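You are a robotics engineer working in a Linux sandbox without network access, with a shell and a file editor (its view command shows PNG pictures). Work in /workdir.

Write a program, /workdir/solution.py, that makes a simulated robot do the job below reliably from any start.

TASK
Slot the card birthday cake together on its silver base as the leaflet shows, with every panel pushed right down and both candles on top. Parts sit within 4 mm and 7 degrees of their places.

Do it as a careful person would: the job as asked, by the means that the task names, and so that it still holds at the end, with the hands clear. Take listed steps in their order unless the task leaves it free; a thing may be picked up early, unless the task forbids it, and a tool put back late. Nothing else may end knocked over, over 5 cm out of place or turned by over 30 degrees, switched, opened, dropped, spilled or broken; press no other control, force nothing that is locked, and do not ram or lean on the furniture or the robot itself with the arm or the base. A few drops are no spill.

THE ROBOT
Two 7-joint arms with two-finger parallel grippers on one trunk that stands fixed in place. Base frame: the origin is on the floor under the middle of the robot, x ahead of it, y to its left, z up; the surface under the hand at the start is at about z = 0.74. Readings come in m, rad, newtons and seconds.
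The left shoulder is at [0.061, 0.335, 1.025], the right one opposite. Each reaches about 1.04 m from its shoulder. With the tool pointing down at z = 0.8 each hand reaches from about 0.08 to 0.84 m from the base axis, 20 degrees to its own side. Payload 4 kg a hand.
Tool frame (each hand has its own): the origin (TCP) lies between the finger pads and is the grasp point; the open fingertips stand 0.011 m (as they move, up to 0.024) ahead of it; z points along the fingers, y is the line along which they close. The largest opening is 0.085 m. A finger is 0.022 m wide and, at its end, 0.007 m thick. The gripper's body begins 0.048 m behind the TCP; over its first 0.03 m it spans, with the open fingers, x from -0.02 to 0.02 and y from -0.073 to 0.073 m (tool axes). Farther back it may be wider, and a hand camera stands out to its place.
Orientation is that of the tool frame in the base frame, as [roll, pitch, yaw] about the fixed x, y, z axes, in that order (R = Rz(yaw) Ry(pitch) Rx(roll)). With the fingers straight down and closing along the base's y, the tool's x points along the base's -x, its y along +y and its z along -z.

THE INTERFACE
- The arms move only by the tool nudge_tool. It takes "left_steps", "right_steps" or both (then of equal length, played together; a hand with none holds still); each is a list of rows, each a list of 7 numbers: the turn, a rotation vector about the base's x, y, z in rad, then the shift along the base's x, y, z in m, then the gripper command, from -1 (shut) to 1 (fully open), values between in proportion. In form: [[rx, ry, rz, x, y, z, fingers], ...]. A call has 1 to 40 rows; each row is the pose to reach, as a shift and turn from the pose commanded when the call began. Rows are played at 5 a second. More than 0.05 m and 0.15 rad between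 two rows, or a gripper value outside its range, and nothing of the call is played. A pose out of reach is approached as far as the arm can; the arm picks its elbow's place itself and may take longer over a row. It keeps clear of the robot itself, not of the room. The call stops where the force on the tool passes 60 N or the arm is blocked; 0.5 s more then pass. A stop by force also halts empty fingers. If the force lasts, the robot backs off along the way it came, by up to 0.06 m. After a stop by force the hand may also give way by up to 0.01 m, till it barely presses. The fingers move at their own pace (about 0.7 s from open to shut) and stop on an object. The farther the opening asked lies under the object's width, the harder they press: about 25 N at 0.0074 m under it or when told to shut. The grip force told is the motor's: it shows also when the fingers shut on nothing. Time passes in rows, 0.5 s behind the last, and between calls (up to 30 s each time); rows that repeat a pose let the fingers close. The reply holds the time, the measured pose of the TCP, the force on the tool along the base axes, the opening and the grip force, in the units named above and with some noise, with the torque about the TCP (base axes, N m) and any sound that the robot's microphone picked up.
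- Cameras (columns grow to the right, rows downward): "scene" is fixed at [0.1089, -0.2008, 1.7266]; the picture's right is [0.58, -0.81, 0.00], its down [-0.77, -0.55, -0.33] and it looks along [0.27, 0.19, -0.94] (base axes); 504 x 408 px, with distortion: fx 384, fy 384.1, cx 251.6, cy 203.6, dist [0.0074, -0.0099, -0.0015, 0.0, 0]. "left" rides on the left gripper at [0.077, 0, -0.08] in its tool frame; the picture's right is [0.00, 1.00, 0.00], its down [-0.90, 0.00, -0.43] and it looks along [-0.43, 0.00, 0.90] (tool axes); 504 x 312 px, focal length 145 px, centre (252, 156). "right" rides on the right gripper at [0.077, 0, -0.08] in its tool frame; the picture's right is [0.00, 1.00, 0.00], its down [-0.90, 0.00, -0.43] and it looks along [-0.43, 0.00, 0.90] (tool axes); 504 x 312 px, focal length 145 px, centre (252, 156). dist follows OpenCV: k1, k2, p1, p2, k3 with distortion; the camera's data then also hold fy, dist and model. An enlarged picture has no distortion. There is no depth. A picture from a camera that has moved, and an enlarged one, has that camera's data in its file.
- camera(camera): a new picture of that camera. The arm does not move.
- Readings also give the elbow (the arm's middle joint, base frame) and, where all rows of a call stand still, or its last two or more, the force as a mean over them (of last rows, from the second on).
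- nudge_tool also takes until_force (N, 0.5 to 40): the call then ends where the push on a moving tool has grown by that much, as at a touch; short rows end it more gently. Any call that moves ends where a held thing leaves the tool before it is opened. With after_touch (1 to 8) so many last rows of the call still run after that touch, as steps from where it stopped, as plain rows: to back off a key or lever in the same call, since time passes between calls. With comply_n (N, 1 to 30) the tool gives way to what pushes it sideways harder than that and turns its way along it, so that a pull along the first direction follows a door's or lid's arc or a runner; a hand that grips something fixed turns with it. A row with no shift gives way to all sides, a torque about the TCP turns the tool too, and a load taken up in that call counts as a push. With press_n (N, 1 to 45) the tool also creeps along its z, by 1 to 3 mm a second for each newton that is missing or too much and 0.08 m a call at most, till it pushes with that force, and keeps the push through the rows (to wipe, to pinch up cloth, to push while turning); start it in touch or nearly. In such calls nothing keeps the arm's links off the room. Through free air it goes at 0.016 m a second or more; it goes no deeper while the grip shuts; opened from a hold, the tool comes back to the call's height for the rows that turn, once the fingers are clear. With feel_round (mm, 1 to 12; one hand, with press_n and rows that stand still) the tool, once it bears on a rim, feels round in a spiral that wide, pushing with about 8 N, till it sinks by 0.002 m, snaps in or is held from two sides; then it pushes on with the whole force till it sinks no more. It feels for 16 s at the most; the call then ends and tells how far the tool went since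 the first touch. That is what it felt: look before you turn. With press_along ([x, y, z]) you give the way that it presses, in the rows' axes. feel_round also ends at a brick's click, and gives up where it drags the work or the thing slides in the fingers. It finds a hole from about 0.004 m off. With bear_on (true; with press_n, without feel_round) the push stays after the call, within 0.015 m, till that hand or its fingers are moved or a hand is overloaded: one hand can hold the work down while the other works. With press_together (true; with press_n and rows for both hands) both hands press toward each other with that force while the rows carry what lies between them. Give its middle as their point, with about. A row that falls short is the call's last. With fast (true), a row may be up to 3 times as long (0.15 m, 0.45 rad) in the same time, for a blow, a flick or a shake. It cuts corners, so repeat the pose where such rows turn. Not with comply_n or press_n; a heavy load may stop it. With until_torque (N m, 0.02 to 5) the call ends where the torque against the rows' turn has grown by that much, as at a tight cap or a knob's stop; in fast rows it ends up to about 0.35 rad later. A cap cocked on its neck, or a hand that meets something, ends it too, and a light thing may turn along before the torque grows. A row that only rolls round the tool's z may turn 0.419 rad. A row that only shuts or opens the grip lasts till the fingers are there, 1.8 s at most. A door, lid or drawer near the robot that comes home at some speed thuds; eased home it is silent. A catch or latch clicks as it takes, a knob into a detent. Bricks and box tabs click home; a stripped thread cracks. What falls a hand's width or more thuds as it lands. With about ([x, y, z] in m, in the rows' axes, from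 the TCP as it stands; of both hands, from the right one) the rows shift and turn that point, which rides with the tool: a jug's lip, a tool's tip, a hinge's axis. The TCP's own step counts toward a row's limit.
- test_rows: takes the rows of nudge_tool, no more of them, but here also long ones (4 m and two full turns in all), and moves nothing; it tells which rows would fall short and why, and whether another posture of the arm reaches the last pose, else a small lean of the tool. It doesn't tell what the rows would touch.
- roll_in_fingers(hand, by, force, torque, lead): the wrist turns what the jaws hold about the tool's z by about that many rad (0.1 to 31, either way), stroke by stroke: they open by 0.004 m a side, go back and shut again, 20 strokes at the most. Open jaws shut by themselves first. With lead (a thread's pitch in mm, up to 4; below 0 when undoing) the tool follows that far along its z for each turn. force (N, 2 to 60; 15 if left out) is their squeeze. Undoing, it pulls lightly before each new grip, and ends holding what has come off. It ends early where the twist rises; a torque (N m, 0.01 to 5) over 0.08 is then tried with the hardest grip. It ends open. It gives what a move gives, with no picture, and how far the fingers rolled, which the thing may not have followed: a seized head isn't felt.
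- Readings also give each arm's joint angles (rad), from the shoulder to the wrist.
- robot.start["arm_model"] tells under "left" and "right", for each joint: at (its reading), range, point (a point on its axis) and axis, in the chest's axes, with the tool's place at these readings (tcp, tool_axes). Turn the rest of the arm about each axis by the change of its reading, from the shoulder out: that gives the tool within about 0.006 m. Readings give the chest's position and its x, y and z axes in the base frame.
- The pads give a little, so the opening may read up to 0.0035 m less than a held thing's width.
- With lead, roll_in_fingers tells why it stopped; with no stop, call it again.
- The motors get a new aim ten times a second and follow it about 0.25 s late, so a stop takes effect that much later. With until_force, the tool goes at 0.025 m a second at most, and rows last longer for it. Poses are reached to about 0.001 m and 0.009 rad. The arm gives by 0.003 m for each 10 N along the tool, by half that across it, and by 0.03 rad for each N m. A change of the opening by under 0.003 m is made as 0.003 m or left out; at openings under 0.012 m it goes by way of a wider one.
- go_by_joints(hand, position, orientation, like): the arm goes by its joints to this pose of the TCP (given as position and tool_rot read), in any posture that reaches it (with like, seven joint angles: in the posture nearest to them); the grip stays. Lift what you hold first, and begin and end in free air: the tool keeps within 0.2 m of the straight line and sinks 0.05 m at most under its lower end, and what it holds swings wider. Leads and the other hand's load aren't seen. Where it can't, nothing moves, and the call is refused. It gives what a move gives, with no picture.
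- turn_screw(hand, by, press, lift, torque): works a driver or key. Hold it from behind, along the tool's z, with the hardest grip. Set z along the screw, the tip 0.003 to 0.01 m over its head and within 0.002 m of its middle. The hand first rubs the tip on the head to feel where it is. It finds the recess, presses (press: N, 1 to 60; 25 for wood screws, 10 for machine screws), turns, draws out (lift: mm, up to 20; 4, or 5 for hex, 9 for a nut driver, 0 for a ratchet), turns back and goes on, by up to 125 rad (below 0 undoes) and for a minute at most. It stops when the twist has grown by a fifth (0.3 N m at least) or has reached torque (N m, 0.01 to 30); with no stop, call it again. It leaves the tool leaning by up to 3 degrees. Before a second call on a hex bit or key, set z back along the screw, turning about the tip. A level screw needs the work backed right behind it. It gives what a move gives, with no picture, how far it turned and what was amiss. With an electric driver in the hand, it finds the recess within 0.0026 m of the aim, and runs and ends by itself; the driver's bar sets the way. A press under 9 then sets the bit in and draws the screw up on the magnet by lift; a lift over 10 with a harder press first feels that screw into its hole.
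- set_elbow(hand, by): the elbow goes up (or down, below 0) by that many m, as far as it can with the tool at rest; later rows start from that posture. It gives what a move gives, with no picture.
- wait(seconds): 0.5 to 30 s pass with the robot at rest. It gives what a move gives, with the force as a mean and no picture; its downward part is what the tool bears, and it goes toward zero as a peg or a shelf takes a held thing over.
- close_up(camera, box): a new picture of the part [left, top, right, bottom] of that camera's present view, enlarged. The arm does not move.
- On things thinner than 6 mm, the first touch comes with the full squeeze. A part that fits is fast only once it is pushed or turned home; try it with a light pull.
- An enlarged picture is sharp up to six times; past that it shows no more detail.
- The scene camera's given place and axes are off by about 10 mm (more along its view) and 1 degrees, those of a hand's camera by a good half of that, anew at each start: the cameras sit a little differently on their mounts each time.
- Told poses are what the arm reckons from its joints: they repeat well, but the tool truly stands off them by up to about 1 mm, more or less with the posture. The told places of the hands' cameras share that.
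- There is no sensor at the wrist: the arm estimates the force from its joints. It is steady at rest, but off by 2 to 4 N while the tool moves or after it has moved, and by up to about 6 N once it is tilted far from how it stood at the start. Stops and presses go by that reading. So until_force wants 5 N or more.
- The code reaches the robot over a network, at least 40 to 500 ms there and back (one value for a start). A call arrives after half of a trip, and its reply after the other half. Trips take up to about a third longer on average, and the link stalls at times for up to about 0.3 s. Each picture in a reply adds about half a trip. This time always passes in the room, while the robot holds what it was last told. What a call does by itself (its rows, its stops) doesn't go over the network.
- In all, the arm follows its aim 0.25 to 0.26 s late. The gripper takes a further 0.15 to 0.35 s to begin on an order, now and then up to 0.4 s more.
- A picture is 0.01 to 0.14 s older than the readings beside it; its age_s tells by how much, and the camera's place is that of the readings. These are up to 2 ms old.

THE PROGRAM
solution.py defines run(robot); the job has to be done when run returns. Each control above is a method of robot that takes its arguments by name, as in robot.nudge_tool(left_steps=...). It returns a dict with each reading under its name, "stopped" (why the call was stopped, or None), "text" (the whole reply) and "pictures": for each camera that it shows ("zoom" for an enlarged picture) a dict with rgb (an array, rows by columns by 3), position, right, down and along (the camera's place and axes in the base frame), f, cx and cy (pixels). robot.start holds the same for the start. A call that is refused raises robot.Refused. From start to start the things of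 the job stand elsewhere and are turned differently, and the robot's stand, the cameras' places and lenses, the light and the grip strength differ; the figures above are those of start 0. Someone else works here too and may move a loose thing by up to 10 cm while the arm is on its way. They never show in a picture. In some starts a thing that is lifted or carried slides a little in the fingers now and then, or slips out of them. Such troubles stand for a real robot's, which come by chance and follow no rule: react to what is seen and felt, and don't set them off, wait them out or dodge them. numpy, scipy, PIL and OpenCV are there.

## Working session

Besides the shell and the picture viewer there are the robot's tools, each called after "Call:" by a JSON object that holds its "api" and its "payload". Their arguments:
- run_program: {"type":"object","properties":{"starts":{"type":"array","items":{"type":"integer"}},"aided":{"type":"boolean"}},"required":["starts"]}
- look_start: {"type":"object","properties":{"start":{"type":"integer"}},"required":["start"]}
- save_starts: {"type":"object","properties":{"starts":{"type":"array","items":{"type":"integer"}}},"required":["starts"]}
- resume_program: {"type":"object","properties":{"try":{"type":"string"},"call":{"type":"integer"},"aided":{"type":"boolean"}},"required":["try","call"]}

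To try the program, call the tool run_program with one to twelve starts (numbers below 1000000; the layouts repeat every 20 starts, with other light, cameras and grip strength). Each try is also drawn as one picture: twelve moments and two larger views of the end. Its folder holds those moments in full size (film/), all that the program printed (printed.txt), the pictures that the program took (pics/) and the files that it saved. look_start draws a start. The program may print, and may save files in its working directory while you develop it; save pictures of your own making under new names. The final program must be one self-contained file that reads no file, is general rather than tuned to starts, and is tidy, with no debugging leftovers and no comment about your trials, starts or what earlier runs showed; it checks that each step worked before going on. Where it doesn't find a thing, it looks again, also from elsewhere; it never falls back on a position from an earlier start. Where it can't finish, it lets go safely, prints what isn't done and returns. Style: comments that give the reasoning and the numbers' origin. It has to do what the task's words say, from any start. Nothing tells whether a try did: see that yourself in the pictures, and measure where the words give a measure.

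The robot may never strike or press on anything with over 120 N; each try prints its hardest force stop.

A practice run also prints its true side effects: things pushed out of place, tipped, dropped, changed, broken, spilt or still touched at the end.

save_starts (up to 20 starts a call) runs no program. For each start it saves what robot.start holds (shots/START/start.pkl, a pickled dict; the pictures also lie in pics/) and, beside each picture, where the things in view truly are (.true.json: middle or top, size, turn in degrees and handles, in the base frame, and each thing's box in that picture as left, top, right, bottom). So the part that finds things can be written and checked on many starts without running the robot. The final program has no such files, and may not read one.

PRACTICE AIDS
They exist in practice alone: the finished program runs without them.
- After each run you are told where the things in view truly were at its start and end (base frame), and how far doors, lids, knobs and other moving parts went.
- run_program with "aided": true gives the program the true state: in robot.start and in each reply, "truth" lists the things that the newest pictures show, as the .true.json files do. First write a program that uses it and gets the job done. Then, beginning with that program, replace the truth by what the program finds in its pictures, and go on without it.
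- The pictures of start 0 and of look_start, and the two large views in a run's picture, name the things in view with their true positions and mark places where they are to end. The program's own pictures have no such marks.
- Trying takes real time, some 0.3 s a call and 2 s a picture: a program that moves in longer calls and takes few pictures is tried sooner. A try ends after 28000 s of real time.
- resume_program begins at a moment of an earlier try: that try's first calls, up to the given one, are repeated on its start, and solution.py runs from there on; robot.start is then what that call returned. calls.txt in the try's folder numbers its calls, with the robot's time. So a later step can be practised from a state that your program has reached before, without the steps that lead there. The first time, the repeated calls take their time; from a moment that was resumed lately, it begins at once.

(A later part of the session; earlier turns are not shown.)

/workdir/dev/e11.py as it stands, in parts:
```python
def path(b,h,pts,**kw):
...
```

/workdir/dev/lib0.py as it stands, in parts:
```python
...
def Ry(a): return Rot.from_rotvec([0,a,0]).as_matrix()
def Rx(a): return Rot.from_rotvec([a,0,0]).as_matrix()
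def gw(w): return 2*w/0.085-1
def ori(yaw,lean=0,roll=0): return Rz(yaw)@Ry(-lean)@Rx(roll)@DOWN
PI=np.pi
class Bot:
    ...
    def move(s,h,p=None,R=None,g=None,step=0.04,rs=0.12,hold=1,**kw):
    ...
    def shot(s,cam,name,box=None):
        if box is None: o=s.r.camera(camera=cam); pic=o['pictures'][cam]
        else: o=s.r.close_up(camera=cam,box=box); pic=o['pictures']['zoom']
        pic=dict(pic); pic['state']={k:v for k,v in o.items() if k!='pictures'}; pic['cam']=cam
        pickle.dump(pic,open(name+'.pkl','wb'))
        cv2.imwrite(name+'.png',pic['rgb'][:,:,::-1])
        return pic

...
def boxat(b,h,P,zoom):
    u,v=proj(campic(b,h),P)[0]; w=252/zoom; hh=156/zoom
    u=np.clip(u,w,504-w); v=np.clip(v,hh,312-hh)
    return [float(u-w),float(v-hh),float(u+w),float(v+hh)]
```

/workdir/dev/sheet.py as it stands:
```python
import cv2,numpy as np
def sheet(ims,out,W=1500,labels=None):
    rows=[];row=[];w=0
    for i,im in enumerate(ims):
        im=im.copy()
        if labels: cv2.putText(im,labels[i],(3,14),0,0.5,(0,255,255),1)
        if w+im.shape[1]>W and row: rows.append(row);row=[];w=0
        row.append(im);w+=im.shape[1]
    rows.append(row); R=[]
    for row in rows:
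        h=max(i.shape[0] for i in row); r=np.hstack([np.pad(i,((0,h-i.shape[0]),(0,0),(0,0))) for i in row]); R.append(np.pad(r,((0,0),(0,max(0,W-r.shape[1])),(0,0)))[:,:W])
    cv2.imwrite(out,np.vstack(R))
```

View /workdir/runs/016_start41/film.png

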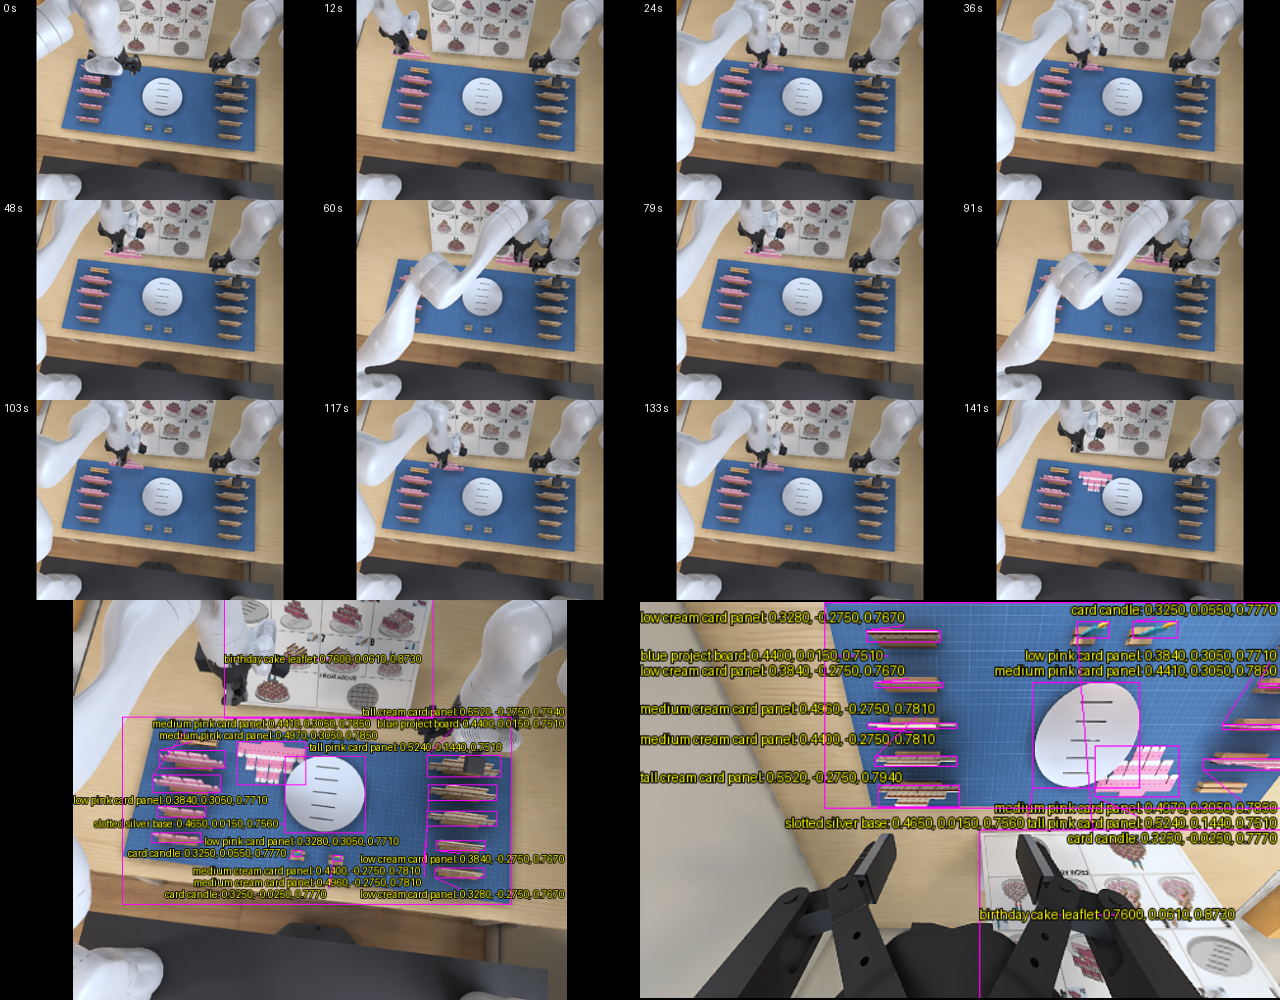

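```bash
cd /workdir && cat > dev/e14.py <<'EOF'
def run(robot):
    b=Bot(robot); b.v=False
    def card():
        t=[t for t in b.last['truth'] if t['name'].startswith('tall pink')]
        return (t[0]['centre'],t[0]['yaw'],t[0]['tilt'],t[0]['foot_top_z']) if t else None
    def mv(tag,p=None,**k):
        o=b.move('left',p,**k)
        print(tag,o['left_position'],np.round(o['left_ft_force'],1).tolist(),o['left_width'],card())
        return o
    c=np.array(card()[0]); top=c[0]-0.0485
    w=0.04; lean=0.1
    R=Ry(-lean)@ori(PI/2)
    print('tool z',R[:,2].round(2))
    tip=lambda x,z: np.array([x,c[1]+.005,z])+np.array([np.cos(lean),0,np.sin(lean)])*w/2-R[:,2]*0.0215
    p=tip(top-.004,.90)
    o=robot.go_by_joints(hand='left',position=p.tolist(),orientation=Rot.from_matrix(R).as_euler('xyz').tolist(),like=[0,0.3,0,1.6,0,1.3,1.57]); b.last=o; b.p['left']=p; b.R['left']=R
    mv('over',tip(top-.004,.765),g=gw(w))
    o=mv('touch',tip(top-.004,.745),step=.002,until_force=5)
    p0=np.array(o['left_position']); print('touch z rel',p0[2]-tip(0,.75)[2])
    p0[2]+=0.0010
    for slope in (0.3,0.8):
        c2=np.array(card()[0]); p0[0]=tip(c2[0]-.0485-.004,0)[0]
        mv('start',p0+[0,0,.004]); mv('start',p0)
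        mv('push',p0+[.008,0,0],step=.002)
        mv('sweep',p0+[.008+.015,0,.015*slope],step=.002)
        mv('up',b.p['left']+[0,0,.01])
    c2=np.array(card()[0])
    mv('over',np.r_[c2[0]+.01,c2[1],.80],R=ori(PI),g=gw(.03))
    o=mv('press',np.r_[c2[0]+.01,c2[1],.765],step=.002,until_force=6)
    mv('drag',b.p['left']+[-.03,0,0],step=.005)
    mv('drag',b.p['left']+[-.03,0.01,0],R=ori(PI+.5),step=.005,rs=.05)
    mv('up',b.p['left']+[0,0,.03])
EOF
cat dev/lib0.py dev/e14.py > solution.py
```

```text
(no output)
```

Call:
{"api": "resume_program", "payload": {"try": "016_start41", "call": 80, "aided": true}}

```text
start 41: the program ran to its end; ended at 179 s after 18 calls; force stops 0; side effects: none; picture: runs/017_start41/film.png
truly, at the start (base frame, m): low pink card panel middle [0.328, 0.305, 0.771], turned -90.0 degrees; medium pink card panel middle [0.497, 0.305, 0.785], turned -90.0 degrees; tall pink card panel middle [0.553, 0.305, 0.798], turned -90.0 degrees; medium pink card panel middle [0.441, 0.305, 0.785], turned -90.0 degrees; low pink card panel middle [0.384, 0.305, 0.771], turned -90.0 degrees; low cream card panel middle [0.384, -0.275, 0.767], turned -90.0 degrees; medium cream card panel middle [0.44, -0.275, 0.781], turned -90.0 degrees; tall cream card panel middle [0.552, -0.275, 0.794], turned -90.0 degrees; medium cream card panel middle [0.496, -0.275, 0.781], turned -90.0 degrees; low cream card panel middle [0.328, -0.275, 0.767], turned -90.0 degrees; card candle middle [0.325, 0.055, 0.777], turned -90.0 degrees; card candle middle [0.325, -0.025, 0.777], turned -90.0 degrees; slotted silver base middle [0.465, 0.015, 0.756], turned -90.0 degrees; blue project board middle [0.44, 0.015, 0.751], turned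 -90.0 degrees; birthday cake leaflet middle [0.76, 0.061, 0.873], turned -88.0 degrees
truly, at the end (base frame, m): low pink card panel middle [0.328, 0.305, 0.771], turned -90.0 degrees; medium pink card panel middle [0.495, 0.305, 0.785], turned -90.0 degrees; tall pink card panel middle [0.529, 0.146, 0.751], turned -87.0 degrees; medium pink card panel middle [0.439, 0.305, 0.785], turned -90.0 degrees; low pink card panel middle [0.384, 0.305, 0.771], turned -90.0 degrees; low cream card panel middle [0.384, -0.275, 0.767], turned -90.0 degrees; medium cream card panel middle [0.44, -0.275, 0.781], turned -90.0 degrees; tall cream card panel middle [0.552, -0.275, 0.794], turned -90.0 degrees; medium cream card panel middle [0.496, -0.275, 0.781], turned -90.0 degrees; low cream card panel middle [0.328, -0.275, 0.767], turned -90.0 degrees; card candle middle [0.325, 0.055, 0.777], turned -90.0 degrees; card candle middle [0.325, -0.025, 0.777], turned -90.0 degrees; slotted silver base middle [0.465, 0.015, 0.756], turned -90.0 degrees; blue project board middle [0.44, 0.015, 0.751], turned -90.0 degrees; birthday cake leaflet middle [0.76, 0.061, 0.873], turned -88.0 degrees
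tool z [ 0.1  0.  -1. ]
over [0.4893, 0.1492, 0.788] [0.3, 1.0, -0.6] 0.04 ([0.524, 0.144, 0.751], -89.0, 90, [0.75, 0.752])
STOP stopped in row 9 (left hand): the force on the tool changed by as much as was asked; the commanded pose now lies on the row's line, as far along as the tool got []
touch [0.4892, 0.1488, 0.7749] [-0.1, 1.2, 0.4] 0.04 ([0.524, 0.144, 0.751], -89.0, 90, [0.75, 0.752])
touch z rel 0.0015107421135859278
start [0.4892, 0.1492, 0.7804] [0.4, 1.2, -0.4] 0.04 ([0.524, 0.144, 0.751], -89.0, 90, [0.75, 0.752])
start [0.4893, 0.1492, 0.7756] [0.0, 1.9, 0.1] 0.04 ([0.524, 0.144, 0.751], -89.0, 90, [0.75, 0.752])
push [0.4972, 0.149, 0.7762] [0.6, 0.9, 1.1] 0.04 ([0.527, 0.143, 0.751], -90.0, 90, [0.75, 0.752])
sweep [0.5126, 0.1486, 0.7807] [0.5, 0.6, 1.0] 0.04 ([0.53, 0.143, 0.751], -90.0, 90, [0.75, 0.752])
up [0.5119, 0.1489, 0.7905] [-0.3, 0.5, 0.0] 0.04 ([0.53, 0.143, 0.751], -90.0, 90, [0.75, 0.752])
start [0.4953, 0.1491, 0.78] [-0.2, 0.0, 0.7] 0.04 ([0.53, 0.143, 0.751], -90.0, 90, [0.75, 0.752])
start [0.4953, 0.1488, 0.7757] [-0.4, 0.4, 1.0] 0.04 ([0.53, 0.143, 0.751], -90.0, 90, [0.75, 0.752])
push [0.5037, 0.1494, 0.7758] [0.0, 0.5, 0.4] 0.04 ([0.534, 0.144, 0.751], -90.0, 90, [0.75, 0.752])
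sweep [0.5188, 0.1489, 0.7877] [0.0, 1.0, 0.5] 0.04 ([0.534, 0.144, 0.751], -90.0, 90, [0.75, 0.752])
up [0.518, 0.1493, 0.7981] [0.5, 1.1, 1.1] 0.04 ([0.534, 0.144, 0.751], -90.0, 90, [0.75, 0.752])
over [0.544, 0.1439, 0.7997] [-0.4, 0.2, 0.7] 0.0299 ([0.534, 0.144, 0.751], -90.0, 90, [0.75, 0.752])
STOP stopped in row 16 (left hand): the force on the tool changed by as much as was asked; the commanded pose now lies on the row's line, as far along as the tool got []
press [0.5443, 0.144, 0.7761] [0.2, 0.3, 2.2] 0.0299 ([0.534, 0.144, 0.751], -90.0, 90, [0.75, 0.752])
drag [0.514, 0.1439, 0.7761] [0.3, 1.6, 0.3] 0.0299 ([0.533, 0.144, 0.751], -90.0, 90, [0.75, 0.752])
drag [0.4837, 0.154, 0.7761] [1.2, 1.2, 0.8] 0.0299 ([0.529, 0.146, 0.751], -87.0, 90, [0.75, 0.752])
up [0.4843, 0.1545, 0.8061] [-1.0, 1.3, -0.3] 0.0299 ([0.529, 0.146, 0.751], -87.0, 90, [0.75, 0.752])
```

```bash
cd /workdir && cat > dev/e15.py <<'EOF'
def run(robot):
    b=Bot(robot); b.v=False
    def tr(n): 
        t=[t for t in b.last['truth'] if t['name'].startswith(n)]
        return t[0] if t else None
    def card():
        t=tr('tall pink'); s=tr('slotted')
        return (t['centre'],t['yaw'],t['tilt'],t['foot_top_z'],s and s['centre'][:2]) if t else None
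    def mv(tag,p=None,**k):
        o=b.move('left',p,**k)
        if 'press_n' in k: b.p['left']=np.array(o['left_position'])
        print(tag,o['left_position'],np.round(o['left_ft_force'],1).tolist(),o['left_width'],card())
        return o
    c=np.array(card()[0]); B=np.array(tr('slotted')['centre'])
    R=ori(PI/2+.3); p=np.r_[c[0]+.005,c[1],.93]
    o=robot.go_by_joints(hand='left',position=p.tolist(),orientation=Rot.from_matrix(R).as_euler('xyz').tolist(),like=[0,0.3,0,1.6,0,1.3,1.57]); b.last=o; b.p['left']=p; b.R['left']=R
    mv('over',np.r_[p[:2],.785],g=gw(.016))
    mv('press',np.r_[p[:2],.765],step=.002,until_force=6)
    mv('load',hold=3,press_n=7)
    mv('drag',b.p['left']+[0,.012,0],step=.005,press_n=7)
    mv('drag',b.p['left']+[-.04,0,0],R=ori(PI/2+.3-.4),step=.005,rs=.05,press_n=7)
    mv('drag',b.p['left']+[-.02,-.012,0],R=ori(.3),step=.005,rs=.07,press_n=7)
    mv('up',b.p['left']+[0,0,.05])
    b.shot('left','a')
EOF
cat dev/lib0.py dev/e15.py > solution.py
```

```text
(no output)
```

Call:
{"api": "resume_program", "payload": {"try": "016_start41", "call": 80, "aided": true}}

```text
start 41: the program ran to its end; ended at 159 s after 9 calls; force stops 0; side effects: cake pink2 is still touched; picture: runs/018_start41/film.png
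truly, at the start (base frame, m): low pink card panel middle [0.328, 0.305, 0.771], turned -90.0 degrees; medium pink card panel middle [0.497, 0.305, 0.785], turned -90.0 degrees; tall pink card panel middle [0.553, 0.305, 0.798], turned -90.0 degrees; medium pink card panel middle [0.441, 0.305, 0.785], turned -90.0 degrees; low pink card panel middle [0.384, 0.305, 0.771], turned -90.0 degrees; low cream card panel middle [0.384, -0.275, 0.767], turned -90.0 degrees; medium cream card panel middle [0.44, -0.275, 0.781], turned -90.0 degrees; tall cream card panel middle [0.552, -0.275, 0.794], turned -90.0 degrees; medium cream card panel middle [0.496, -0.275, 0.781], turned -90.0 degrees; low cream card panel middle [0.328, -0.275, 0.767], turned -90.0 degrees; card candle middle [0.325, 0.055, 0.777], turned -90.0 degrees; card candle middle [0.325, -0.025, 0.777], turned -90.0 degrees; slotted silver base middle [0.465, 0.015, 0.756], turned -90.0 degrees; blue project board middle [0.44, 0.015, 0.751], turned -90.0 degrees; birthday cake leaflet middle [0.76, 0.061, 0.873], turned -88.0 degrees
truly, at the end (base frame, m): low pink card panel middle [0.328, 0.305, 0.771], turned -90.0 degrees; medium pink card panel middle [0.496, 0.305, 0.785], turned -90.0 degrees; tall pink card panel middle [0.529, 0.186, 0.798], turned -163.0 degrees; medium pink card panel middle [0.44, 0.305, 0.785], turned -90.0 degrees; low pink card panel middle [0.384, 0.305, 0.771], turned -90.0 degrees; low cream card panel middle [0.384, -0.275, 0.767], turned -90.0 degrees; medium cream card panel middle [0.44, -0.275, 0.781], turned -90.0 degrees; tall cream card panel middle [0.552, -0.275, 0.794], turned -90.0 degrees; medium cream card panel middle [0.496, -0.275, 0.781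], turned -90.0 degrees; low cream card panel middle [0.328, -0.275, 0.767], turned -90.0 degrees; card candle middle [0.325, 0.055, 0.777], turned -90.0 degrees; card candle middle [0.325, -0.025, 0.777], turned -90.0 degrees; slotted silver base middle [0.465, 0.015, 0.756], turned -90.0 degrees; blue project board middle [0.44, 0.015, 0.751], turned -90.0 degrees; birthday cake leaflet middle [0.76, 0.061, 0.873], turned -88.0 degrees
over [0.5827, 0.1858, 0.7984] [-0.4, 3.9, 21.4] 0.0161 ([0.581, 0.185, 0.798], -73.0, 2, [0.75, 0.847], [0.465, 0.015])
STOP stopped in row 4 (left hand): the force on the tool changed by as much as was asked; the commanded pose now lies on the row's line, as far along as the tool got []
press [0.5846, 0.1859, 0.7988] [-0.6, 1.6, 3.0] 0.0161 ([0.581, 0.185, 0.798], -73.0, 3, [0.75, 0.847], [0.465, 0.015])
load [0.5853, 0.1862, 0.7985] [0.1, 1.7, 6.5] 0.0161 ([0.582, 0.185, 0.798], -73.0, 4, [0.75, 0.847], [0.465, 0.015])
drag [0.5858, 0.1938, 0.7996] [-1.0, -2.8, 8.5] 0.0164 ([0.582, 0.19, 0.799], -73.0, 6, [0.747, 0.852], [0.465, 0.015])
drag [0.5481, 0.1968, 0.8007] [3.2, 0.7, 6.9] 0.0164 ([0.552, 0.191, 0.8], -96.0, 8, [0.745, 0.855], [0.465, 0.015])
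drag [0.5286, 0.1839, 0.7988] [3.7, -0.5, 8.9] 0.0164 ([0.531, 0.179, 0.799], -162.0, 7, [0.747, 0.851], [0.465, 0.015])
up [0.5244, 0.1855, 0.8451] [0.2, 0.6, -0.7] 0.0161 ([0.529, 0.186, 0.798], -163.0, 9, [0.75, 0.846], [0.465, 0.015])
```

```bash
cd /workdir && cat > dev/e16.py <<'EOF'
def run(robot):
    b=Bot(robot); b.v=False
    def tr(n): 
        t=[t for t in b.last['truth'] if t['name'].startswith(n)]
        return t[0] if t else None
    def card():
        t=tr('tall pink'); s=tr('slotted')
        return (t['centre'],t['yaw'],t['tilt'],t['foot_top_z'],s and s['centre'][:2]) if t else None
    def mv(tag,p=None,**k):
        o=b.move('left',p,**k)
        if 'press_n' in k: b.p['left']=np.array(o['left_position'])
        print(tag,o['left_position'],np.round(o['left_ft_force'],1).tolist(),o['left_width'],card())
        return o
    def goj(h,p,R,like):
        o=robot.go_by_joints(hand=h,position=np.array(p).tolist(),orientation=Rot.from_matrix(R).as_euler('xyz').tolist(),like=like); b.last=o; b.p[h]=np.array(p); b.R[h]=R
    c=np.array(card()[0]); B=np.array(tr('slotted')['centre'])
    goj('left',[B[0],B[1]+.02,1.0],ori(PI/2),[0,0.3,0,1.6,0,1.3,1.57])
    b.move('right',[B[0],B[1]-.24,1.0],ori(-PI),); b.move('right',[B[0],B[1]-.2,0.97],ori(-1.5*PI,0.9))
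    for w in (0,.006,.014,.03):
        b.move('left',g=gw(w),hold=3); print(w,b.last['left_width'])
        b.shot('right','prof%d'%(w*1000),boxat(b,'right',b.p['left']+[0,0,.03],3))
    b.move('right',[B[0],B[1]-.3,1.05],ori(-PI))
    g=np.r_[c[:2],0.847-0.02+0.024]
    b.move('left',g+[0,0,.1],g=gw(.022)); b.move('left',g); b.move('left',g=-1,hold=0); b.move('left',g+[0,0,.13])
    foot=np.array([B[0],B[1]+.10,.752])
    b.move('left',foot+[0,0,.23],ori(PI)); b.move('left',foot+[0,0,.101])
    R=Rx(-.5)@ori(PI); b.move('left',foot-R[:,2]*.101,R); b.move('left',g=gw(.03),hold=0)
    b.move('left',b.p['left']-R[:,2]*.05); mv('laid',foot+[0,.05,.15],R=ori(PI))
    c=np.array(card()[0])
    mv('over',np.r_[c[:2],.785],g=gw(.02))
    mv('press',np.r_[c[:2],.765],step=.002,until_force=6)
    mv('load',hold=3,press_n=7)
    mv('drag',b.p['left']+[-.05,0,0],step=.01,press_n=7)
    mv('turn',R=ori(PI+.4),rs=.08,press_n=7)
    mv('back',b.p['left']+[.05,-.005,0],R=ori(PI),step=.01,rs=.08,press_n=7)
    mv('up',b.p['left']+[0,0,.02])
    b.shot('left','a')
EOF
cat dev/lib0.py dev/e16.py > solution.py
```

```text
(no output)
```

Call:
{"api": "run_program", "payload": {"starts": [1], "aided": true}}

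```text
start 1: the program ran to its end; ended at 48 s after 30 calls; force stops 0; side effects: none; picture: runs/019_start1/film.png
truly, at the start (base frame, m): low pink card panel middle [0.328, 0.305, 0.771], turned -90.0 degrees; medium pink card panel middle [0.497, 0.305, 0.785], turned -90.0 degrees; tall pink card panel middle [0.553, 0.305, 0.798], turned -90.0 degrees; medium pink card panel middle [0.441, 0.305, 0.785], turned -90.0 degrees; low pink card panel middle [0.384, 0.305, 0.771], turned -90.0 degrees; low cream card panel middle [0.384, -0.275, 0.767], turned -90.0 degrees; medium cream card panel middle [0.44, -0.275, 0.781], turned -90.0 degrees; tall cream card panel middle [0.552, -0.275, 0.794], turned -90.0 degrees; medium cream card panel middle [0.496, -0.275, 0.781], turned -90.0 degrees; low cream card panel middle [0.328, -0.275, 0.767], turned -90.0 degrees; card candle middle [0.325, 0.055, 0.777], turned -90.0 degrees; card candle middle [0.325, -0.025, 0.777], turned -90.0 degrees; slotted silver base middle [0.465, 0.015, 0.756], turned -90.0 degrees; blue project board middle [0.44, 0.015, 0.751], turned -90.0 degrees; birthday cake leaflet middle [0.76, 0.061, 0.873], turned -88.0 degrees
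truly, at the end (base frame, m): low pink card panel middle [0.328, 0.305, 0.771], turned -90.0 degrees; medium pink card panel middle [0.497, 0.305, 0.785], turned -90.0 degrees; tall pink card panel middle [0.455, 0.163, 0.751], turned -6.0 degrees; medium pink card panel middle [0.441, 0.305, 0.785], turned -90.0 degrees; low pink card panel middle [0.384, 0.305, 0.771], turned -90.0 degrees; low cream card panel middle [0.384, -0.275, 0.767], turned -90.0 degrees; medium cream card panel middle [0.44, -0.275, 0.781], turned -90.0 degrees; tall cream card panel middle [0.552, -0.275, 0.794], turned -90.0 degrees; medium cream card panel middle [0.496, -0.275, 0.781], turned -90.0 degrees; low cream card panel middle [0.328, -0.275, 0.767], turned -90.0 degrees; card candle middle [0.325, 0.055, 0.777], turned -90.0 degrees; card candle middle [0.325, -0.025, 0.777], turned -90.0 degrees; slotted silver base middle [0.465, 0.015, 0.756], turned -90.0 degrees; blue project board middle [0.44, 0.015, 0.751], turned -90.0 degrees; birthday cake leaflet middle [0.76, 0.061, 0.873], turned -88.0 degrees
STOP None ['right hand out of reach, approached as far as the arm can: row 12 (row 12: joint 6, 7 at its end (1 is at the shoulder); short by 0.001 m and 0.122 rad)']
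STOP None ['right hand out of reach, approached as far as the arm can: row 3 (row 3: joint 6, 7 at its end (1 is at the shoulder); short by 0.002 m and 0.052 rad)']
0 0.0
0.006 0.0061
0.014 0.0141
0.03 0.0301
STOP None ['right hand out of reach, approached as far as the arm can: row 1 (row 1: joint 6, 7 at its end (1 is at the shoulder); short by 0.006 m and 0.105 rad)']
laid [0.4648, 0.1643, 0.9018] [-0.2, 1.3, -1.0] 0.0301 ([0.465, 0.164, 0.751], 0.0, 90, [0.75, 0.752], [0.465, 0.015])
over [0.465, 0.1639, 0.7848] [-0.4, 0.6, -0.4] 0.02 ([0.465, 0.164, 0.751], 0.0, 90, [0.75, 0.752], [0.465, 0.015])
STOP stopped in row 8 (left hand): the force on the tool changed by as much as was asked; the commanded pose now lies on the row's line, as far along as the tool got []
press [0.465, 0.1637, 0.7767] [-0.5, 0.6, 0.5] 0.02 ([0.465, 0.164, 0.751], 0.0, 90, [0.75, 0.752], [0.465, 0.015])
load [0.4652, 0.1636, 0.7766] [-1.6, 0.8, 7.6] 0.02 ([0.465, 0.164, 0.751], 0.0, 90, [0.75, 0.752], [0.465, 0.015])
drag [0.4174, 0.1635, 0.7767] [2.8, 1.0, 4.8] 0.02 ([0.431, 0.164, 0.751], 0.0, 90, [0.75, 0.752], [0.465, 0.015])
turn [0.417, 0.1643, 0.7763] [1.8, 0.0, 6.5] 0.02 ([0.431, 0.165, 0.751], 0.0, 90, [0.75, 0.752], [0.465, 0.015])
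back [0.4641, 0.1593, 0.7766] [-3.7, 1.8, 9.3] 0.02 ([0.455, 0.163, 0.751], -6.0, 90, [0.75, 0.752], [0.465, 0.015])
up [0.4648, 0.1593, 0.7939] [0.0, -0.4, -0.8] 0.02 ([0.455, 0.163, 0.751], -6.0, 90, [0.75, 0.752], [0.465, 0.015])
```

```bash
cd /workdir && cat runs/019_start1/calls.txt | tr '\n' ';' ; cat > dev/e17.py <<'EOF'
def run(robot):
    b=Bot(robot); b.v=False
    def tr(n): 
        t=[t for t in b.last['truth'] if t['name'].startswith(n)]
        return t[0] if t else None
    def card():
        t=tr('tall pink'); s=tr('slotted')
        return (t['centre'],t['yaw'],t['tilt'],t['foot_top_z'],s and s['centre'][:2]) if t else None
    def mv(tag,p=None,**k):
        o=b.move('left',p,**k)
        print(tag,o['left_position'],np.round(o['left_ft_force'],1).tolist(),o['left_width'],card())
        return o
    c=np.array(card()[0]); B=np.array(tr('slotted')['centre']); print(card())
    H=.097; w=.022; rim=B[1]+.085; z0=[.75]
    def tool(r,z,lean,s=0):
        R=Rx(-lean)@ori(PI); inward=Rx(-lean)@[0,-1,0]
        return np.array([c[0],rim+r,z0[0]+z])+inward*w/2+R[:,2]*(s-.0235),R
    r0=c[1]+H/2-rim+.003
    p,R=tool(r0,.012,.1); mv('over',p+[0,0,.05],R=R,g=gw(w)); mv('over',p)
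    o=mv('touch',tool(r0,-.005,.1)[0],step=.002,until_force=5)
    z0[0]+=o['left_position'][2]-tool(r0,0.0007,.1)[0][2]; print('z0',z0)
    mv('start',tool(r0,.0009,.1)[0])
    mv('push',tool(H-.002,.0009,.1)[0],step=.003)
    for ths in ([1,2,3,4.5,6,8,10,12],[14,17,20,23,26,29,32,35],[39,43,47,51,55],[60,65,70,75]):
        rows=[]
        for th in ths:
            t=np.radians(th); delta=.002+np.interp(th,[0,12,35],[0,.003,.005]); s=np.interp(th,[35,70],[0,.014]); lean=np.interp(th,[3,25],[.1,.26])
            p,R=tool(.002*np.sin(t)+H*np.cos(t)-delta,H*np.sin(t)+.0009,lean,s)
            rows.append([*map(float,Rot.from_matrix(R@b.R['left'].T).as_rotvec()),*map(float,p-b.p['left']),gw(w)])
        b.last=o=robot.nudge_tool(left_steps=rows); b.p['left']=p; b.R['left']=R
        print(th,o['left_position'],np.round(o['left_ft_force'],1).tolist(),o['stopped'],card())
    mv('shut',g=-1,hold=0)
    mv('up',b.p['left']+[0,0,.03],R=ori(PI))
EOF
cat dev/lib0.py dev/e17.py > solution.py
python -c "
import sys,glob,cv2; sys.path.insert(0,'dev')
from sheet import sheet
sheet([cv2.resize(cv2.imread('runs/019_start1/prof%d.png'%w),None,fx=1.5,fy=1.5,interpolation=cv2.INTER_CUBIC) for w in (0,6,14,30)],'view/a.png',W=1512)"
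```

```text
1 5.3 s go_by_joints;2 8.2 s nudge_tool;3 9.4 s nudge_tool;4 11.8 s nudge_tool;5 11.8 s close_up;6 13.6 s nudge_tool;7 13.7 s close_up;8 15.5 s nudge_tool;9 15.6 s close_up;10 17.4 s nudge_tool;11 17.4 s close_up;12 18.2 s nudge_tool;13 20.6 s nudge_tool;14 22.0 s nudge_tool;15 23.3 s nudge_tool;16 24.9 s nudge_tool;17 28.5 s nudge_tool;18 30.0 s nudge_tool;19 31.8 s nudge_tool;20 33.0 s nudge_tool;21 34.1 s nudge_tool;22 35.9 s nudge_tool;23 37.2 s nudge_tool;24 39.3 s nudge_tool;25 40.7 s nudge_tool;26 42.5 s nudge_tool;27 44.5 s nudge_tool;28 46.5 s nudge_tool;29 47.4 s nudge_tool;30 47.5 s camera;
```

Call:
{"api": "resume_program", "payload": {"try": "019_start1", "call": 22, "aided": true}}

```text
start 1: the program ran to its end; ended at 53 s after 11 calls; force stops 0; side effects: none; picture: runs/020_start1/film.png
truly, at the start (base frame, m): low pink card panel middle [0.328, 0.305, 0.771], turned -90.0 degrees; medium pink card panel middle [0.497, 0.305, 0.785], turned -90.0 degrees; tall pink card panel middle [0.553, 0.305, 0.798], turned -90.0 degrees; medium pink card panel middle [0.441, 0.305, 0.785], turned -90.0 degrees; low pink card panel middle [0.384, 0.305, 0.771], turned -90.0 degrees; low cream card panel middle [0.384, -0.275, 0.767], turned -90.0 degrees; medium cream card panel middle [0.44, -0.275, 0.781], turned -90.0 degrees; tall cream card panel middle [0.552, -0.275, 0.794], turned -90.0 degrees; medium cream card panel middle [0.496, -0.275, 0.781], turned -90.0 degrees; low cream card panel middle [0.328, -0.275, 0.767], turned -90.0 degrees; card candle middle [0.325, 0.055, 0.777], turned -90.0 degrees; card candle middle [0.325, -0.025, 0.777], turned -90.0 degrees; slotted silver base middle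 [0.465, 0.015, 0.756], turned -90.0 degrees; blue project board middle [0.44, 0.015, 0.751], turned -90.0 degrees; birthday cake leaflet middle [0.76, 0.061, 0.873], turned -88.0 degrees
truly, at the end (base frame, m): low pink card panel middle [0.328, 0.305, 0.771], turned -90.0 degrees; medium pink card panel middle [0.496, 0.305, 0.785], turned -90.0 degrees; tall pink card panel middle [0.466, 0.149, 0.751], turned 0.0 degrees; medium pink card panel middle [0.44, 0.305, 0.785], turned -90.0 degrees; low pink card panel middle [0.384, 0.305, 0.771], turned -90.0 degrees; low cream card panel middle [0.384, -0.275, 0.767], turned -90.0 degrees; medium cream card panel middle [0.44, -0.275, 0.781], turned -90.0 degrees; tall cream card panel middle [0.552, -0.275, 0.794], turned -90.0 degrees; medium cream card panel middle [0.496, -0.275, 0.781], turned -90.0 degrees; low cream card panel middle [0.328, -0.275, 0.767], turned -90.0 degrees; card candle middle [0.325, 0.055, 0.777], turned -90.0 degrees; card candle middle [0.325, -0.025, 0.777], turned -90.0 degrees; slotted silver base middle [0.465, 0.015, 0.756], turned -90.0 degrees; blue project board middle [0.44, 0.015, 0.751], turned -90.0 degrees; birthday cake leaflet middle [0.76, 0.061, 0.873], turned -88.0 degrees
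([0.465, 0.164, 0.751], 0.0, 90, [0.75, 0.752], [0.465, 0.015])
over [0.4651, 0.208, 0.8369] [-0.2, -1.5, -0.7] 0.0221 ([0.465, 0.164, 0.751], 0.0, 90, [0.75, 0.752], [0.465, 0.015])
over [0.4652, 0.2077, 0.7868] [-0.1, -0.3, -0.9] 0.0221 ([0.465, 0.164, 0.751], 0.0, 90, [0.75, 0.752], [0.465, 0.015])
STOP stopped in row 8 (left hand): the force on the tool changed by as much as was asked; the commanded pose now lies on the row's line, as far along as the tool got []
touch [0.4649, 0.2079, 0.7754] [0.3, 1.3, 0.6] 0.0221 ([0.465, 0.164, 0.751], 0.0, 90, [0.75, 0.752], [0.465, 0.015])
z0 [np.float64(0.7502192345328512)]
start [0.4649, 0.2065, 0.7759] [0.6, 0.9, -0.4] 0.0221 ([0.465, 0.164, 0.751], 0.0, 90, [0.75, 0.752], [0.465, 0.015])
push [0.4651, 0.1862, 0.7772] [-0.5, 3.1, 6.0] 0.0224 ([0.466, 0.149, 0.751], 0.0, 90, [0.75, 0.752], [0.465, 0.015])
12 [0.4651, 0.1828, 0.7964] [-0.2, -0.2, -1.0] None ([0.466, 0.149, 0.751], 0.0, 90, [0.75, 0.752], [0.465, 0.015])
35 [0.4654, 0.169, 0.8334] [-0.3, 0.7, 0.2] None ([0.466, 0.149, 0.751], 0.0, 90, [0.75, 0.752], [0.465, 0.015])
55 [0.4649, 0.1432, 0.8489] [0.3, 0.7, -0.6] None ([0.466, 0.149, 0.751], 0.0, 90, [0.75, 0.752], [0.465, 0.015])
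75 [0.4654, 0.1116, 0.8573] [-0.6, 0.8, -0.1] None ([0.466, 0.149, 0.751], 0.0, 90, [0.75, 0.752], [0.465, 0.015])
shut [0.4651, 0.1114, 0.8569] [-1.2, 0.8, -0.2] 0.0 ([0.466, 0.149, 0.751], 0.0, 90, [0.75, 0.752], [0.465, 0.015])
up [0.4654, 0.1115, 0.8868] [-0.7, -0.7, -1.0] 0.0 ([0.466, 0.149, 0.751], 0.0, 90, [0.75, 0.752], [0.465, 0.015])
```

View /workdir/view/a.png

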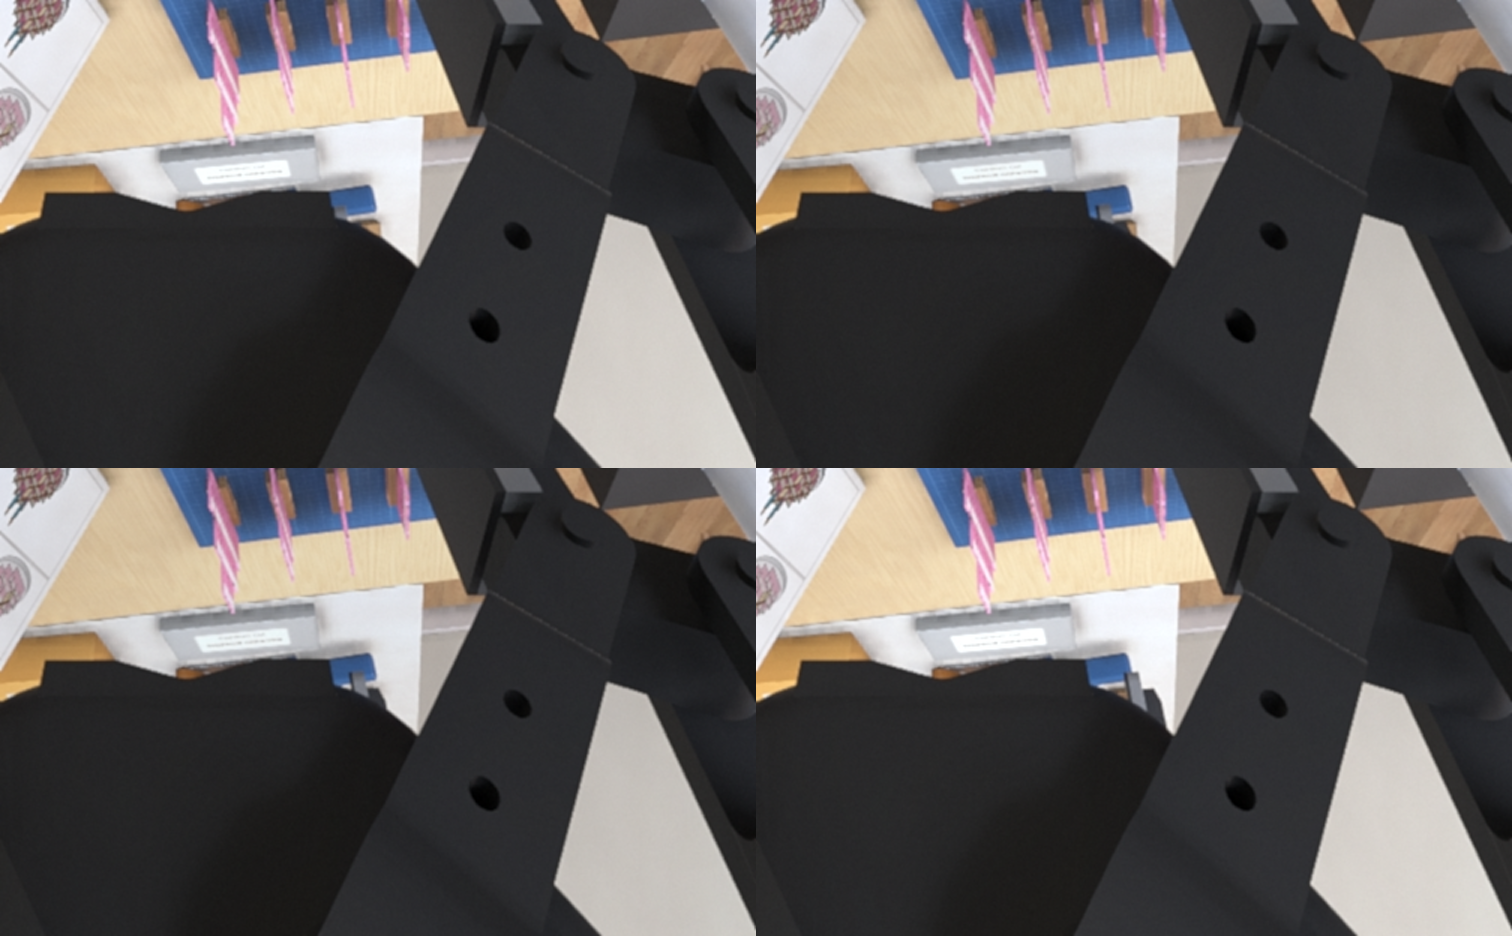

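```bash
cd /workdir && cat > dev/e17.py <<'EOF'
def run(robot):
    b=Bot(robot); b.v=False
    def tr(n): 
        t=[t for t in b.last['truth'] if t['name'].startswith(n)]
        return t[0] if t else None
    def card():
        t=tr('tall pink'); s=tr('slotted')
        return (t['centre'],t['yaw'],t['tilt'],t['foot_top_z'],s and s['centre'][:2]) if t else None
    def mv(tag,p=None,**k):
        o=b.move('left',p,**k)
        print(tag,o['left_position'],np.round(o['left_ft_force'],1).tolist(),o['left_width'],card())
        return o
    H=.097
    for w,lean0 in ((.022,.11),(.05,.055)):
        c=np.array(card()[0]); B=np.array(tr('slotted')['centre']); print(card())
        rim=B[1]+.085; z0=[.75]
        def tool(r,z,lean,s=0):
            R=Rx(-lean)@ori(PI); inward=Rx(-lean)@[0,-1,0]
            return np.array([c[0],rim+r,z0[0]+z])+inward*w/2+R[:,2]*(s-.0235),R
        r0=c[1]+H/2-rim+.003
        p,R=tool(r0,.012,lean0); mv('over',p+[0,0,.02],R=R,g=gw(w)); mv('over',p)
        o=mv('touch',tool(r0,-.008,lean0)[0],step=.002,until_force=5)
        z0[0]+=o['left_position'][2]-tool(r0,0,lean0)[0][2]; print('z0',z0)
        mv('start',tool(r0,-.0005,lean0)[0])
        mv('push',tool(H+.002,-.0005,lean0)[0],step=.003)
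        for d in (0.001,0,-.0005,-.001):
            o=mv('push %.1f'%(d*1e3),tool(H+d,-.0005,lean0)[0],step=.003,hold=2)
        for ths in ([0.5,1],[2,3],[4.5,6,8,10,12]):
            rows=[]
            for th in ths:
                t=np.radians(th); delta=.001+np.interp(th,[0,12,35],[0,.001,.002]); s=0; lean=lean0
                p,R=tool(.002*np.sin(t)+H*np.cos(t)-delta,H*np.sin(t),lean,s)
                rows.append([*map(float,Rot.from_matrix(R@b.R['left'].T).as_rotvec()),*map(float,p-b.p['left']),gw(w)])
            b.last=o=robot.nudge_tool(left_steps=rows); b.p['left']=p; b.R['left']=R
            print(th,o['left_position'],np.round(o['left_ft_force'],1).tolist(),o['stopped'],card())
        mv('away',b.p['left']+[0,.008,.01])
    mv('over',[B[0],rim+.025,.80],R=ori(PI),g=-1); mv('down',[B[0],rim+.014,.78])
    for k in range(4): mv('shove',b.p['left']+[0,-.003,0],step=.001,hold=0)
    mv('away',b.p['left']+[0,.008,.03])
EOF
cat dev/lib0.py dev/e17.py > solution.py
```

```text
(no output)
```

Call:
{"api": "resume_program", "payload": {"try": "019_start1", "call": 22, "aided": true}}

```text
start 1: the program ran to its end; ended at 78 s after 33 calls; force stops 0; side effects: none; picture: runs/021_start1/film.png
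truly, at the start (base frame, m): low pink card panel middle [0.328, 0.305, 0.771], turned -90.0 degrees; medium pink card panel middle [0.497, 0.305, 0.785], turned -90.0 degrees; tall pink card panel middle [0.553, 0.305, 0.798], turned -90.0 degrees; medium pink card panel middle [0.441, 0.305, 0.785], turned -90.0 degrees; low pink card panel middle [0.384, 0.305, 0.771], turned -90.0 degrees; low cream card panel middle [0.384, -0.275, 0.767], turned -90.0 degrees; medium cream card panel middle [0.44, -0.275, 0.781], turned -90.0 degrees; tall cream card panel middle [0.552, -0.275, 0.794], turned -90.0 degrees; medium cream card panel middle [0.496, -0.275, 0.781], turned -90.0 degrees; low cream card panel middle [0.328, -0.275, 0.767], turned -90.0 degrees; card candle middle [0.325, 0.055, 0.777], turned -90.0 degrees; card candle middle [0.325, -0.025, 0.777], turned -90.0 degrees; slotted silver base middle [0.465, 0.015, 0.756], turned -90.0 degrees; blue project board middle [0.44, 0.015, 0.751], turned -90.0 degrees; birthday cake leaflet middle [0.76, 0.061, 0.873], turned -88.0 degrees
truly, at the end (base frame, m): low pink card panel middle [0.328, 0.305, 0.771], turned -90.0 degrees; medium pink card panel middle [0.496, 0.305, 0.785], turned -90.0 degrees; tall pink card panel middle [0.465, 0.148, 0.751], turned 0.0 degrees; medium pink card panel middle [0.44, 0.305, 0.785], turned -90.0 degrees; low pink card panel middle [0.384, 0.305, 0.771], turned -90.0 degrees; low cream card panel middle [0.384, -0.275, 0.767], turned -90.0 degrees; medium cream card panel middle [0.44, -0.275, 0.781], turned -90.0 degrees; tall cream card panel middle [0.552, -0.275, 0.794], turned -90.0 degrees; medium cream card panel middle [0.496, -0.275, 0.781],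 turned -90.0 degrees; low cream card panel middle [0.328, -0.275, 0.767], turned -90.0 degrees; card candle middle [0.325, 0.055, 0.777], turned -90.0 degrees; card candle middle [0.325, -0.025, 0.777], turned -90.0 degrees; slotted silver base middle [0.465, 0.012, 0.756], turned -90.0 degrees; blue project board middle [0.44, 0.015, 0.751], turned -90.0 degrees; birthday cake leaflet middle [0.76, 0.061, 0.873], turned -88.0 degrees
.465, 0.148, 0.751], 0.0, 90, [0.75, 0.752], [0.465, 0.015])
over [0.4646, 0.1759, 0.7869] [-1.2, 0.6, 0.8] 0.0499 ([0.465, 0.148, 0.751], 0.0, 90, [0.75, 0.752], [0.465, 0.015])
STOP stopped in row 11 (left hand): the force on the tool changed by as much as was asked; the commanded pose now lies on the row's line, as far along as the tool got []
touch [0.4656, 0.1758, 0.7726] [-1.5, 1.7, 1.2] 0.0499 ([0.465, 0.148, 0.751], 0.0, 90, [0.75, 0.752], [0.465, 0.015])
z0 [np.float64(0.7477612279152397)]
start [0.4653, 0.1754, 0.7726] [0.0, 2.6, 2.5] 0.0499 ([0.465, 0.148, 0.751], 0.0, 90, [0.75, 0.752], [0.465, 0.015])
push [0.4652, 0.1753, 0.7725] [0.2, 2.6, 2.7] 0.0499 ([0.465, 0.148, 0.751], 0.0, 90, [0.75, 0.752], [0.465, 0.015])
push 1.0 [0.4648, 0.1749, 0.7723] [0.2, 2.8, 2.8] 0.0499 ([0.465, 0.148, 0.751], 0.0, 90, [0.75, 0.752], [0.465, 0.015])
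push 0.0 [0.4647, 0.1741, 0.7725] [-0.7, 2.9, 3.3] 0.0504 ([0.465, 0.148, 0.751], 0.0, 90, [0.75, 0.752], [0.465, 0.015])
push -0.5 [0.4644, 0.1736, 0.7722] [-0.9, 2.9, 3.5] 0.0504 ([0.465, 0.148, 0.751], 0.0, 90, [0.75, 0.752], [0.465, 0.015])
push -1.0 [0.4644, 0.1736, 0.7722] [-0.8, 2.9, 3.5] 0.0504 ([0.465, 0.148, 0.751], 0.0, 90, [0.75, 0.752], [0.465, 0.015])
1 [0.4646, 0.1719, 0.7735] [-2.1, 0.9, -0.7] None ([0.465, 0.148, 0.751], 0.0, 90, [0.75, 0.752], [0.465, 0.015])
3 [0.4648, 0.1718, 0.7777] [-1.3, 0.9, -1.5] None ([0.465, 0.148, 0.751], 0.0, 90, [0.75, 0.752], [0.465, 0.015])
12 [0.4651, 0.1696, 0.7929] [-0.7, 0.7, -1.0] None ([0.465, 0.148, 0.751], 0.0, 90, [0.75, 0.752], [0.465, 0.015])
away [0.4647, 0.1775, 0.8022] [-0.9, 0.2, -0.3] 0.0499 ([0.465, 0.148, 0.751], 0.0, 90, [0.75, 0.752], [0.465, 0.015])
over [0.4646, 0.1247, 0.7997] [-0.7, 1.4, 0.2] 0.0 ([0.465, 0.148, 0.751], 0.0, 90, [0.75, 0.752], [0.465, 0.015])
down [0.4642, 0.1138, 0.7802] [-0.7, 0.7, 0.2] 0.0 ([0.465, 0.148, 0.751], 0.0, 90, [0.75, 0.752], [0.465, 0.015])
shove [0.4649, 0.1114, 0.7796] [-0.4, 0.8, 0.4] 0.0 ([0.465, 0.148, 0.751], 0.0, 90, [0.75, 0.752], [0.465, 0.015])
shove [0.4646, 0.1082, 0.7801] [-0.1, 0.5, 0.7] 0.0 ([0.465, 0.148, 0.751], 0.0, 90, [0.75, 0.752], [0.465, 0.015])
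shove [0.4643, 0.1051, 0.7802] [-0.6, 1.9, -0.2] 0.0 ([0.465, 0.148, 0.751], 0.0, 90, [0.75, 0.752], [0.465, 0.015])
shove [0.4651, 0.1019, 0.7802] [0.0, 2.1, 2.7] 0.0 ([0.465, 0.148, 0.751], 0.0, 90, [0.75, 0.752], [0.465, 0.012])
away [0.4648, 0.1094, 0.8099] [-0.7, 0.4, -0.4] 0.0 ([0.465, 0.148, 0.751], 0.0, 90, [0.75, 0.752], [0.465, 0.012])
```

```bash
cd /workdir && head -18 runs/021_start1/printed.txt | cut -c1-170
```

```text
([0.465, 0.164, 0.751], 0.0, 90, [0.75, 0.752], [0.465, 0.015])
over [0.4653, 0.2085, 0.8067] [-0.5, 0.3, -0.6] 0.0221 ([0.465, 0.164, 0.751], 0.0, 90, [0.75, 0.752], [0.465, 0.015])
over [0.4653, 0.2083, 0.7866] [-0.2, -0.1, -0.4] 0.0221 ([0.465, 0.164, 0.751], 0.0, 90, [0.75, 0.752], [0.465, 0.015])
STOP stopped in row 8 (left hand): the force on the tool changed by as much as was asked; the commanded pose now lies on the row's line, as far along as the tool got []
touch [0.4648, 0.2081, 0.7756] [-0.2, 1.0, 0.3] 0.0221 ([0.465, 0.164, 0.751], 0.0, 90, [0.75, 0.752], [0.465, 0.015])
z0 [np.float64(0.7510344703888087)]
start [0.4653, 0.2073, 0.7757] [0.7, 1.0, -0.1] 0.0221 ([0.465, 0.164, 0.751], 0.0, 90, [0.75, 0.752], [0.465, 0.015])
push [0.4653, 0.1907, 0.7757] [-0.5, 1.3, 4.2] 0.0221 ([0.465, 0.151, 0.751], 0.0, 90, [0.75, 0.752], [0.465, 0.015])
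push 1.0 [0.4653, 0.1896, 0.7757] [-0.3, 1.8, 3.8] 0.0221 ([0.465, 0.15, 0.751], 0.0, 90, [0.75, 0.752], [0.465, 0.015])
push 0.0 [0.4653, 0.1896, 0.7757] [-0.3, 1.8, 3.8] 0.0221 ([0.465, 0.15, 0.751], 0.0, 90, [0.75, 0.752], [0.465, 0.015])
push -0.5 [0.4651, 0.1884, 0.7759] [-0.1, 2.2, 4.0] 0.0221 ([0.465, 0.149, 0.751], 0.0, 90, [0.75, 0.752], [0.465, 0.015])
push -1.0 [0.4651, 0.1884, 0.7759] [-0.1, 2.2, 4.0] 0.0221 ([0.465, 0.149, 0.751], 0.0, 90, [0.75, 0.752], [0.465, 0.015])
1 [0.4649, 0.1874, 0.7777] [-1.1, 0.4, 0.8] None ([0.465, 0.148, 0.751], 0.0, 90, [0.75, 0.752], [0.465, 0.015])
3 [0.4655, 0.1873, 0.7809] [-0.3, 0.5, 0.8] None ([0.465, 0.148, 0.751], 0.0, 90, [0.75, 0.752], [0.465, 0.015])
12 [0.4657, 0.1842, 0.7961] [0.1, 0.3, -1.5] None ([0.465, 0.148, 0.751], 0.0, 90, [0.75, 0.752], [0.465, 0.015])
away [0.4652, 0.1928, 0.8056] [0.3, 0.6, 0.9] 0.0221 ([0.465, 0.148, 0.751], 0.0, 90, [0.75, 0.752], [0.465, 0.015])
([0.465, 0.148, 0.751], 0.0, 90, [0.75, 0.752], [0.465, 0.015])
over [0.4651, 0.1761, 0.8075] [-1.0, -0.4, -0.1] 0.0499 ([0.465, 0.148, 0.751], 0.0, 90, [0.75, 0.752], [0.465, 0.015])
```

```bash
cd /workdir && cat > dev/e17.py <<'EOF'
def run(robot):
    b=Bot(robot); b.v=False
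    def tr(n): 
        t=[t for t in b.last['truth'] if t['name'].startswith(n)]
        return t[0] if t else None
    def card():
        t=tr('tall pink'); s=tr('slotted')
        return (t['centre'][1:],t['yaw'],t['tilt'],t['foot_top_z'],s and s['centre'][1]) if t else None
    f=open('log.txt','w')
    def mv(tag,p=None,**k):
        o=b.move('left',p,**k)
        print(tag,o['left_position'][1:],np.round(o['left_ft_force'],1).tolist()[1:],o['left_width'],card(),file=f,flush=True)
        return o
    H=.097
    for w,lean0,side in ((.05,.055,0),(.022,.11,0),(.022,0,1)):
        c=np.array(tr('tall pink')['centre']); B=np.array(tr('slotted')['centre'])
        rim=B[1]+.085; z0=[.75]
        def tool(r,z,lean,s=0):
            if side: return np.array([c[0],rim+r+.011,z0[0]+z+.0235]),ori(PI/2)
            R=Rx(-lean)@ori(PI); inward=Rx(-lean)@[0,-1,0]
            return np.array([c[0],rim+r,z0[0]+z])+inward*w/2+R[:,2]*(s-.0235),R
        r0=c[1]+H/2-rim+.003
        p,R=tool(r0,.012,lean0); mv('over',p+[0,0,.02],R=R,g=gw(w)); mv('over',p)
        o=mv('touch',tool(r0,-.008,lean0)[0],step=.002,until_force=5)
        z0[0]+=o['left_position'][2]-tool(r0,0,lean0)[0][2]
        mv('push',tool(H-.005,-.0005,lean0)[0],step=.002)
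        for z,d in ((.002,.007),(.004,.008),(.008,.009),(.016,.011)):
            mv('lift %.0f'%(z*1e3),tool(H-d,z,lean0)[0],step=.001)
        mv('away',b.p['left']+[0,.012,.0]); mv('away',b.p['left']+[0,0,.02])
EOF
cat dev/lib0.py dev/e17.py > solution.py
```

```text
(no output)
```

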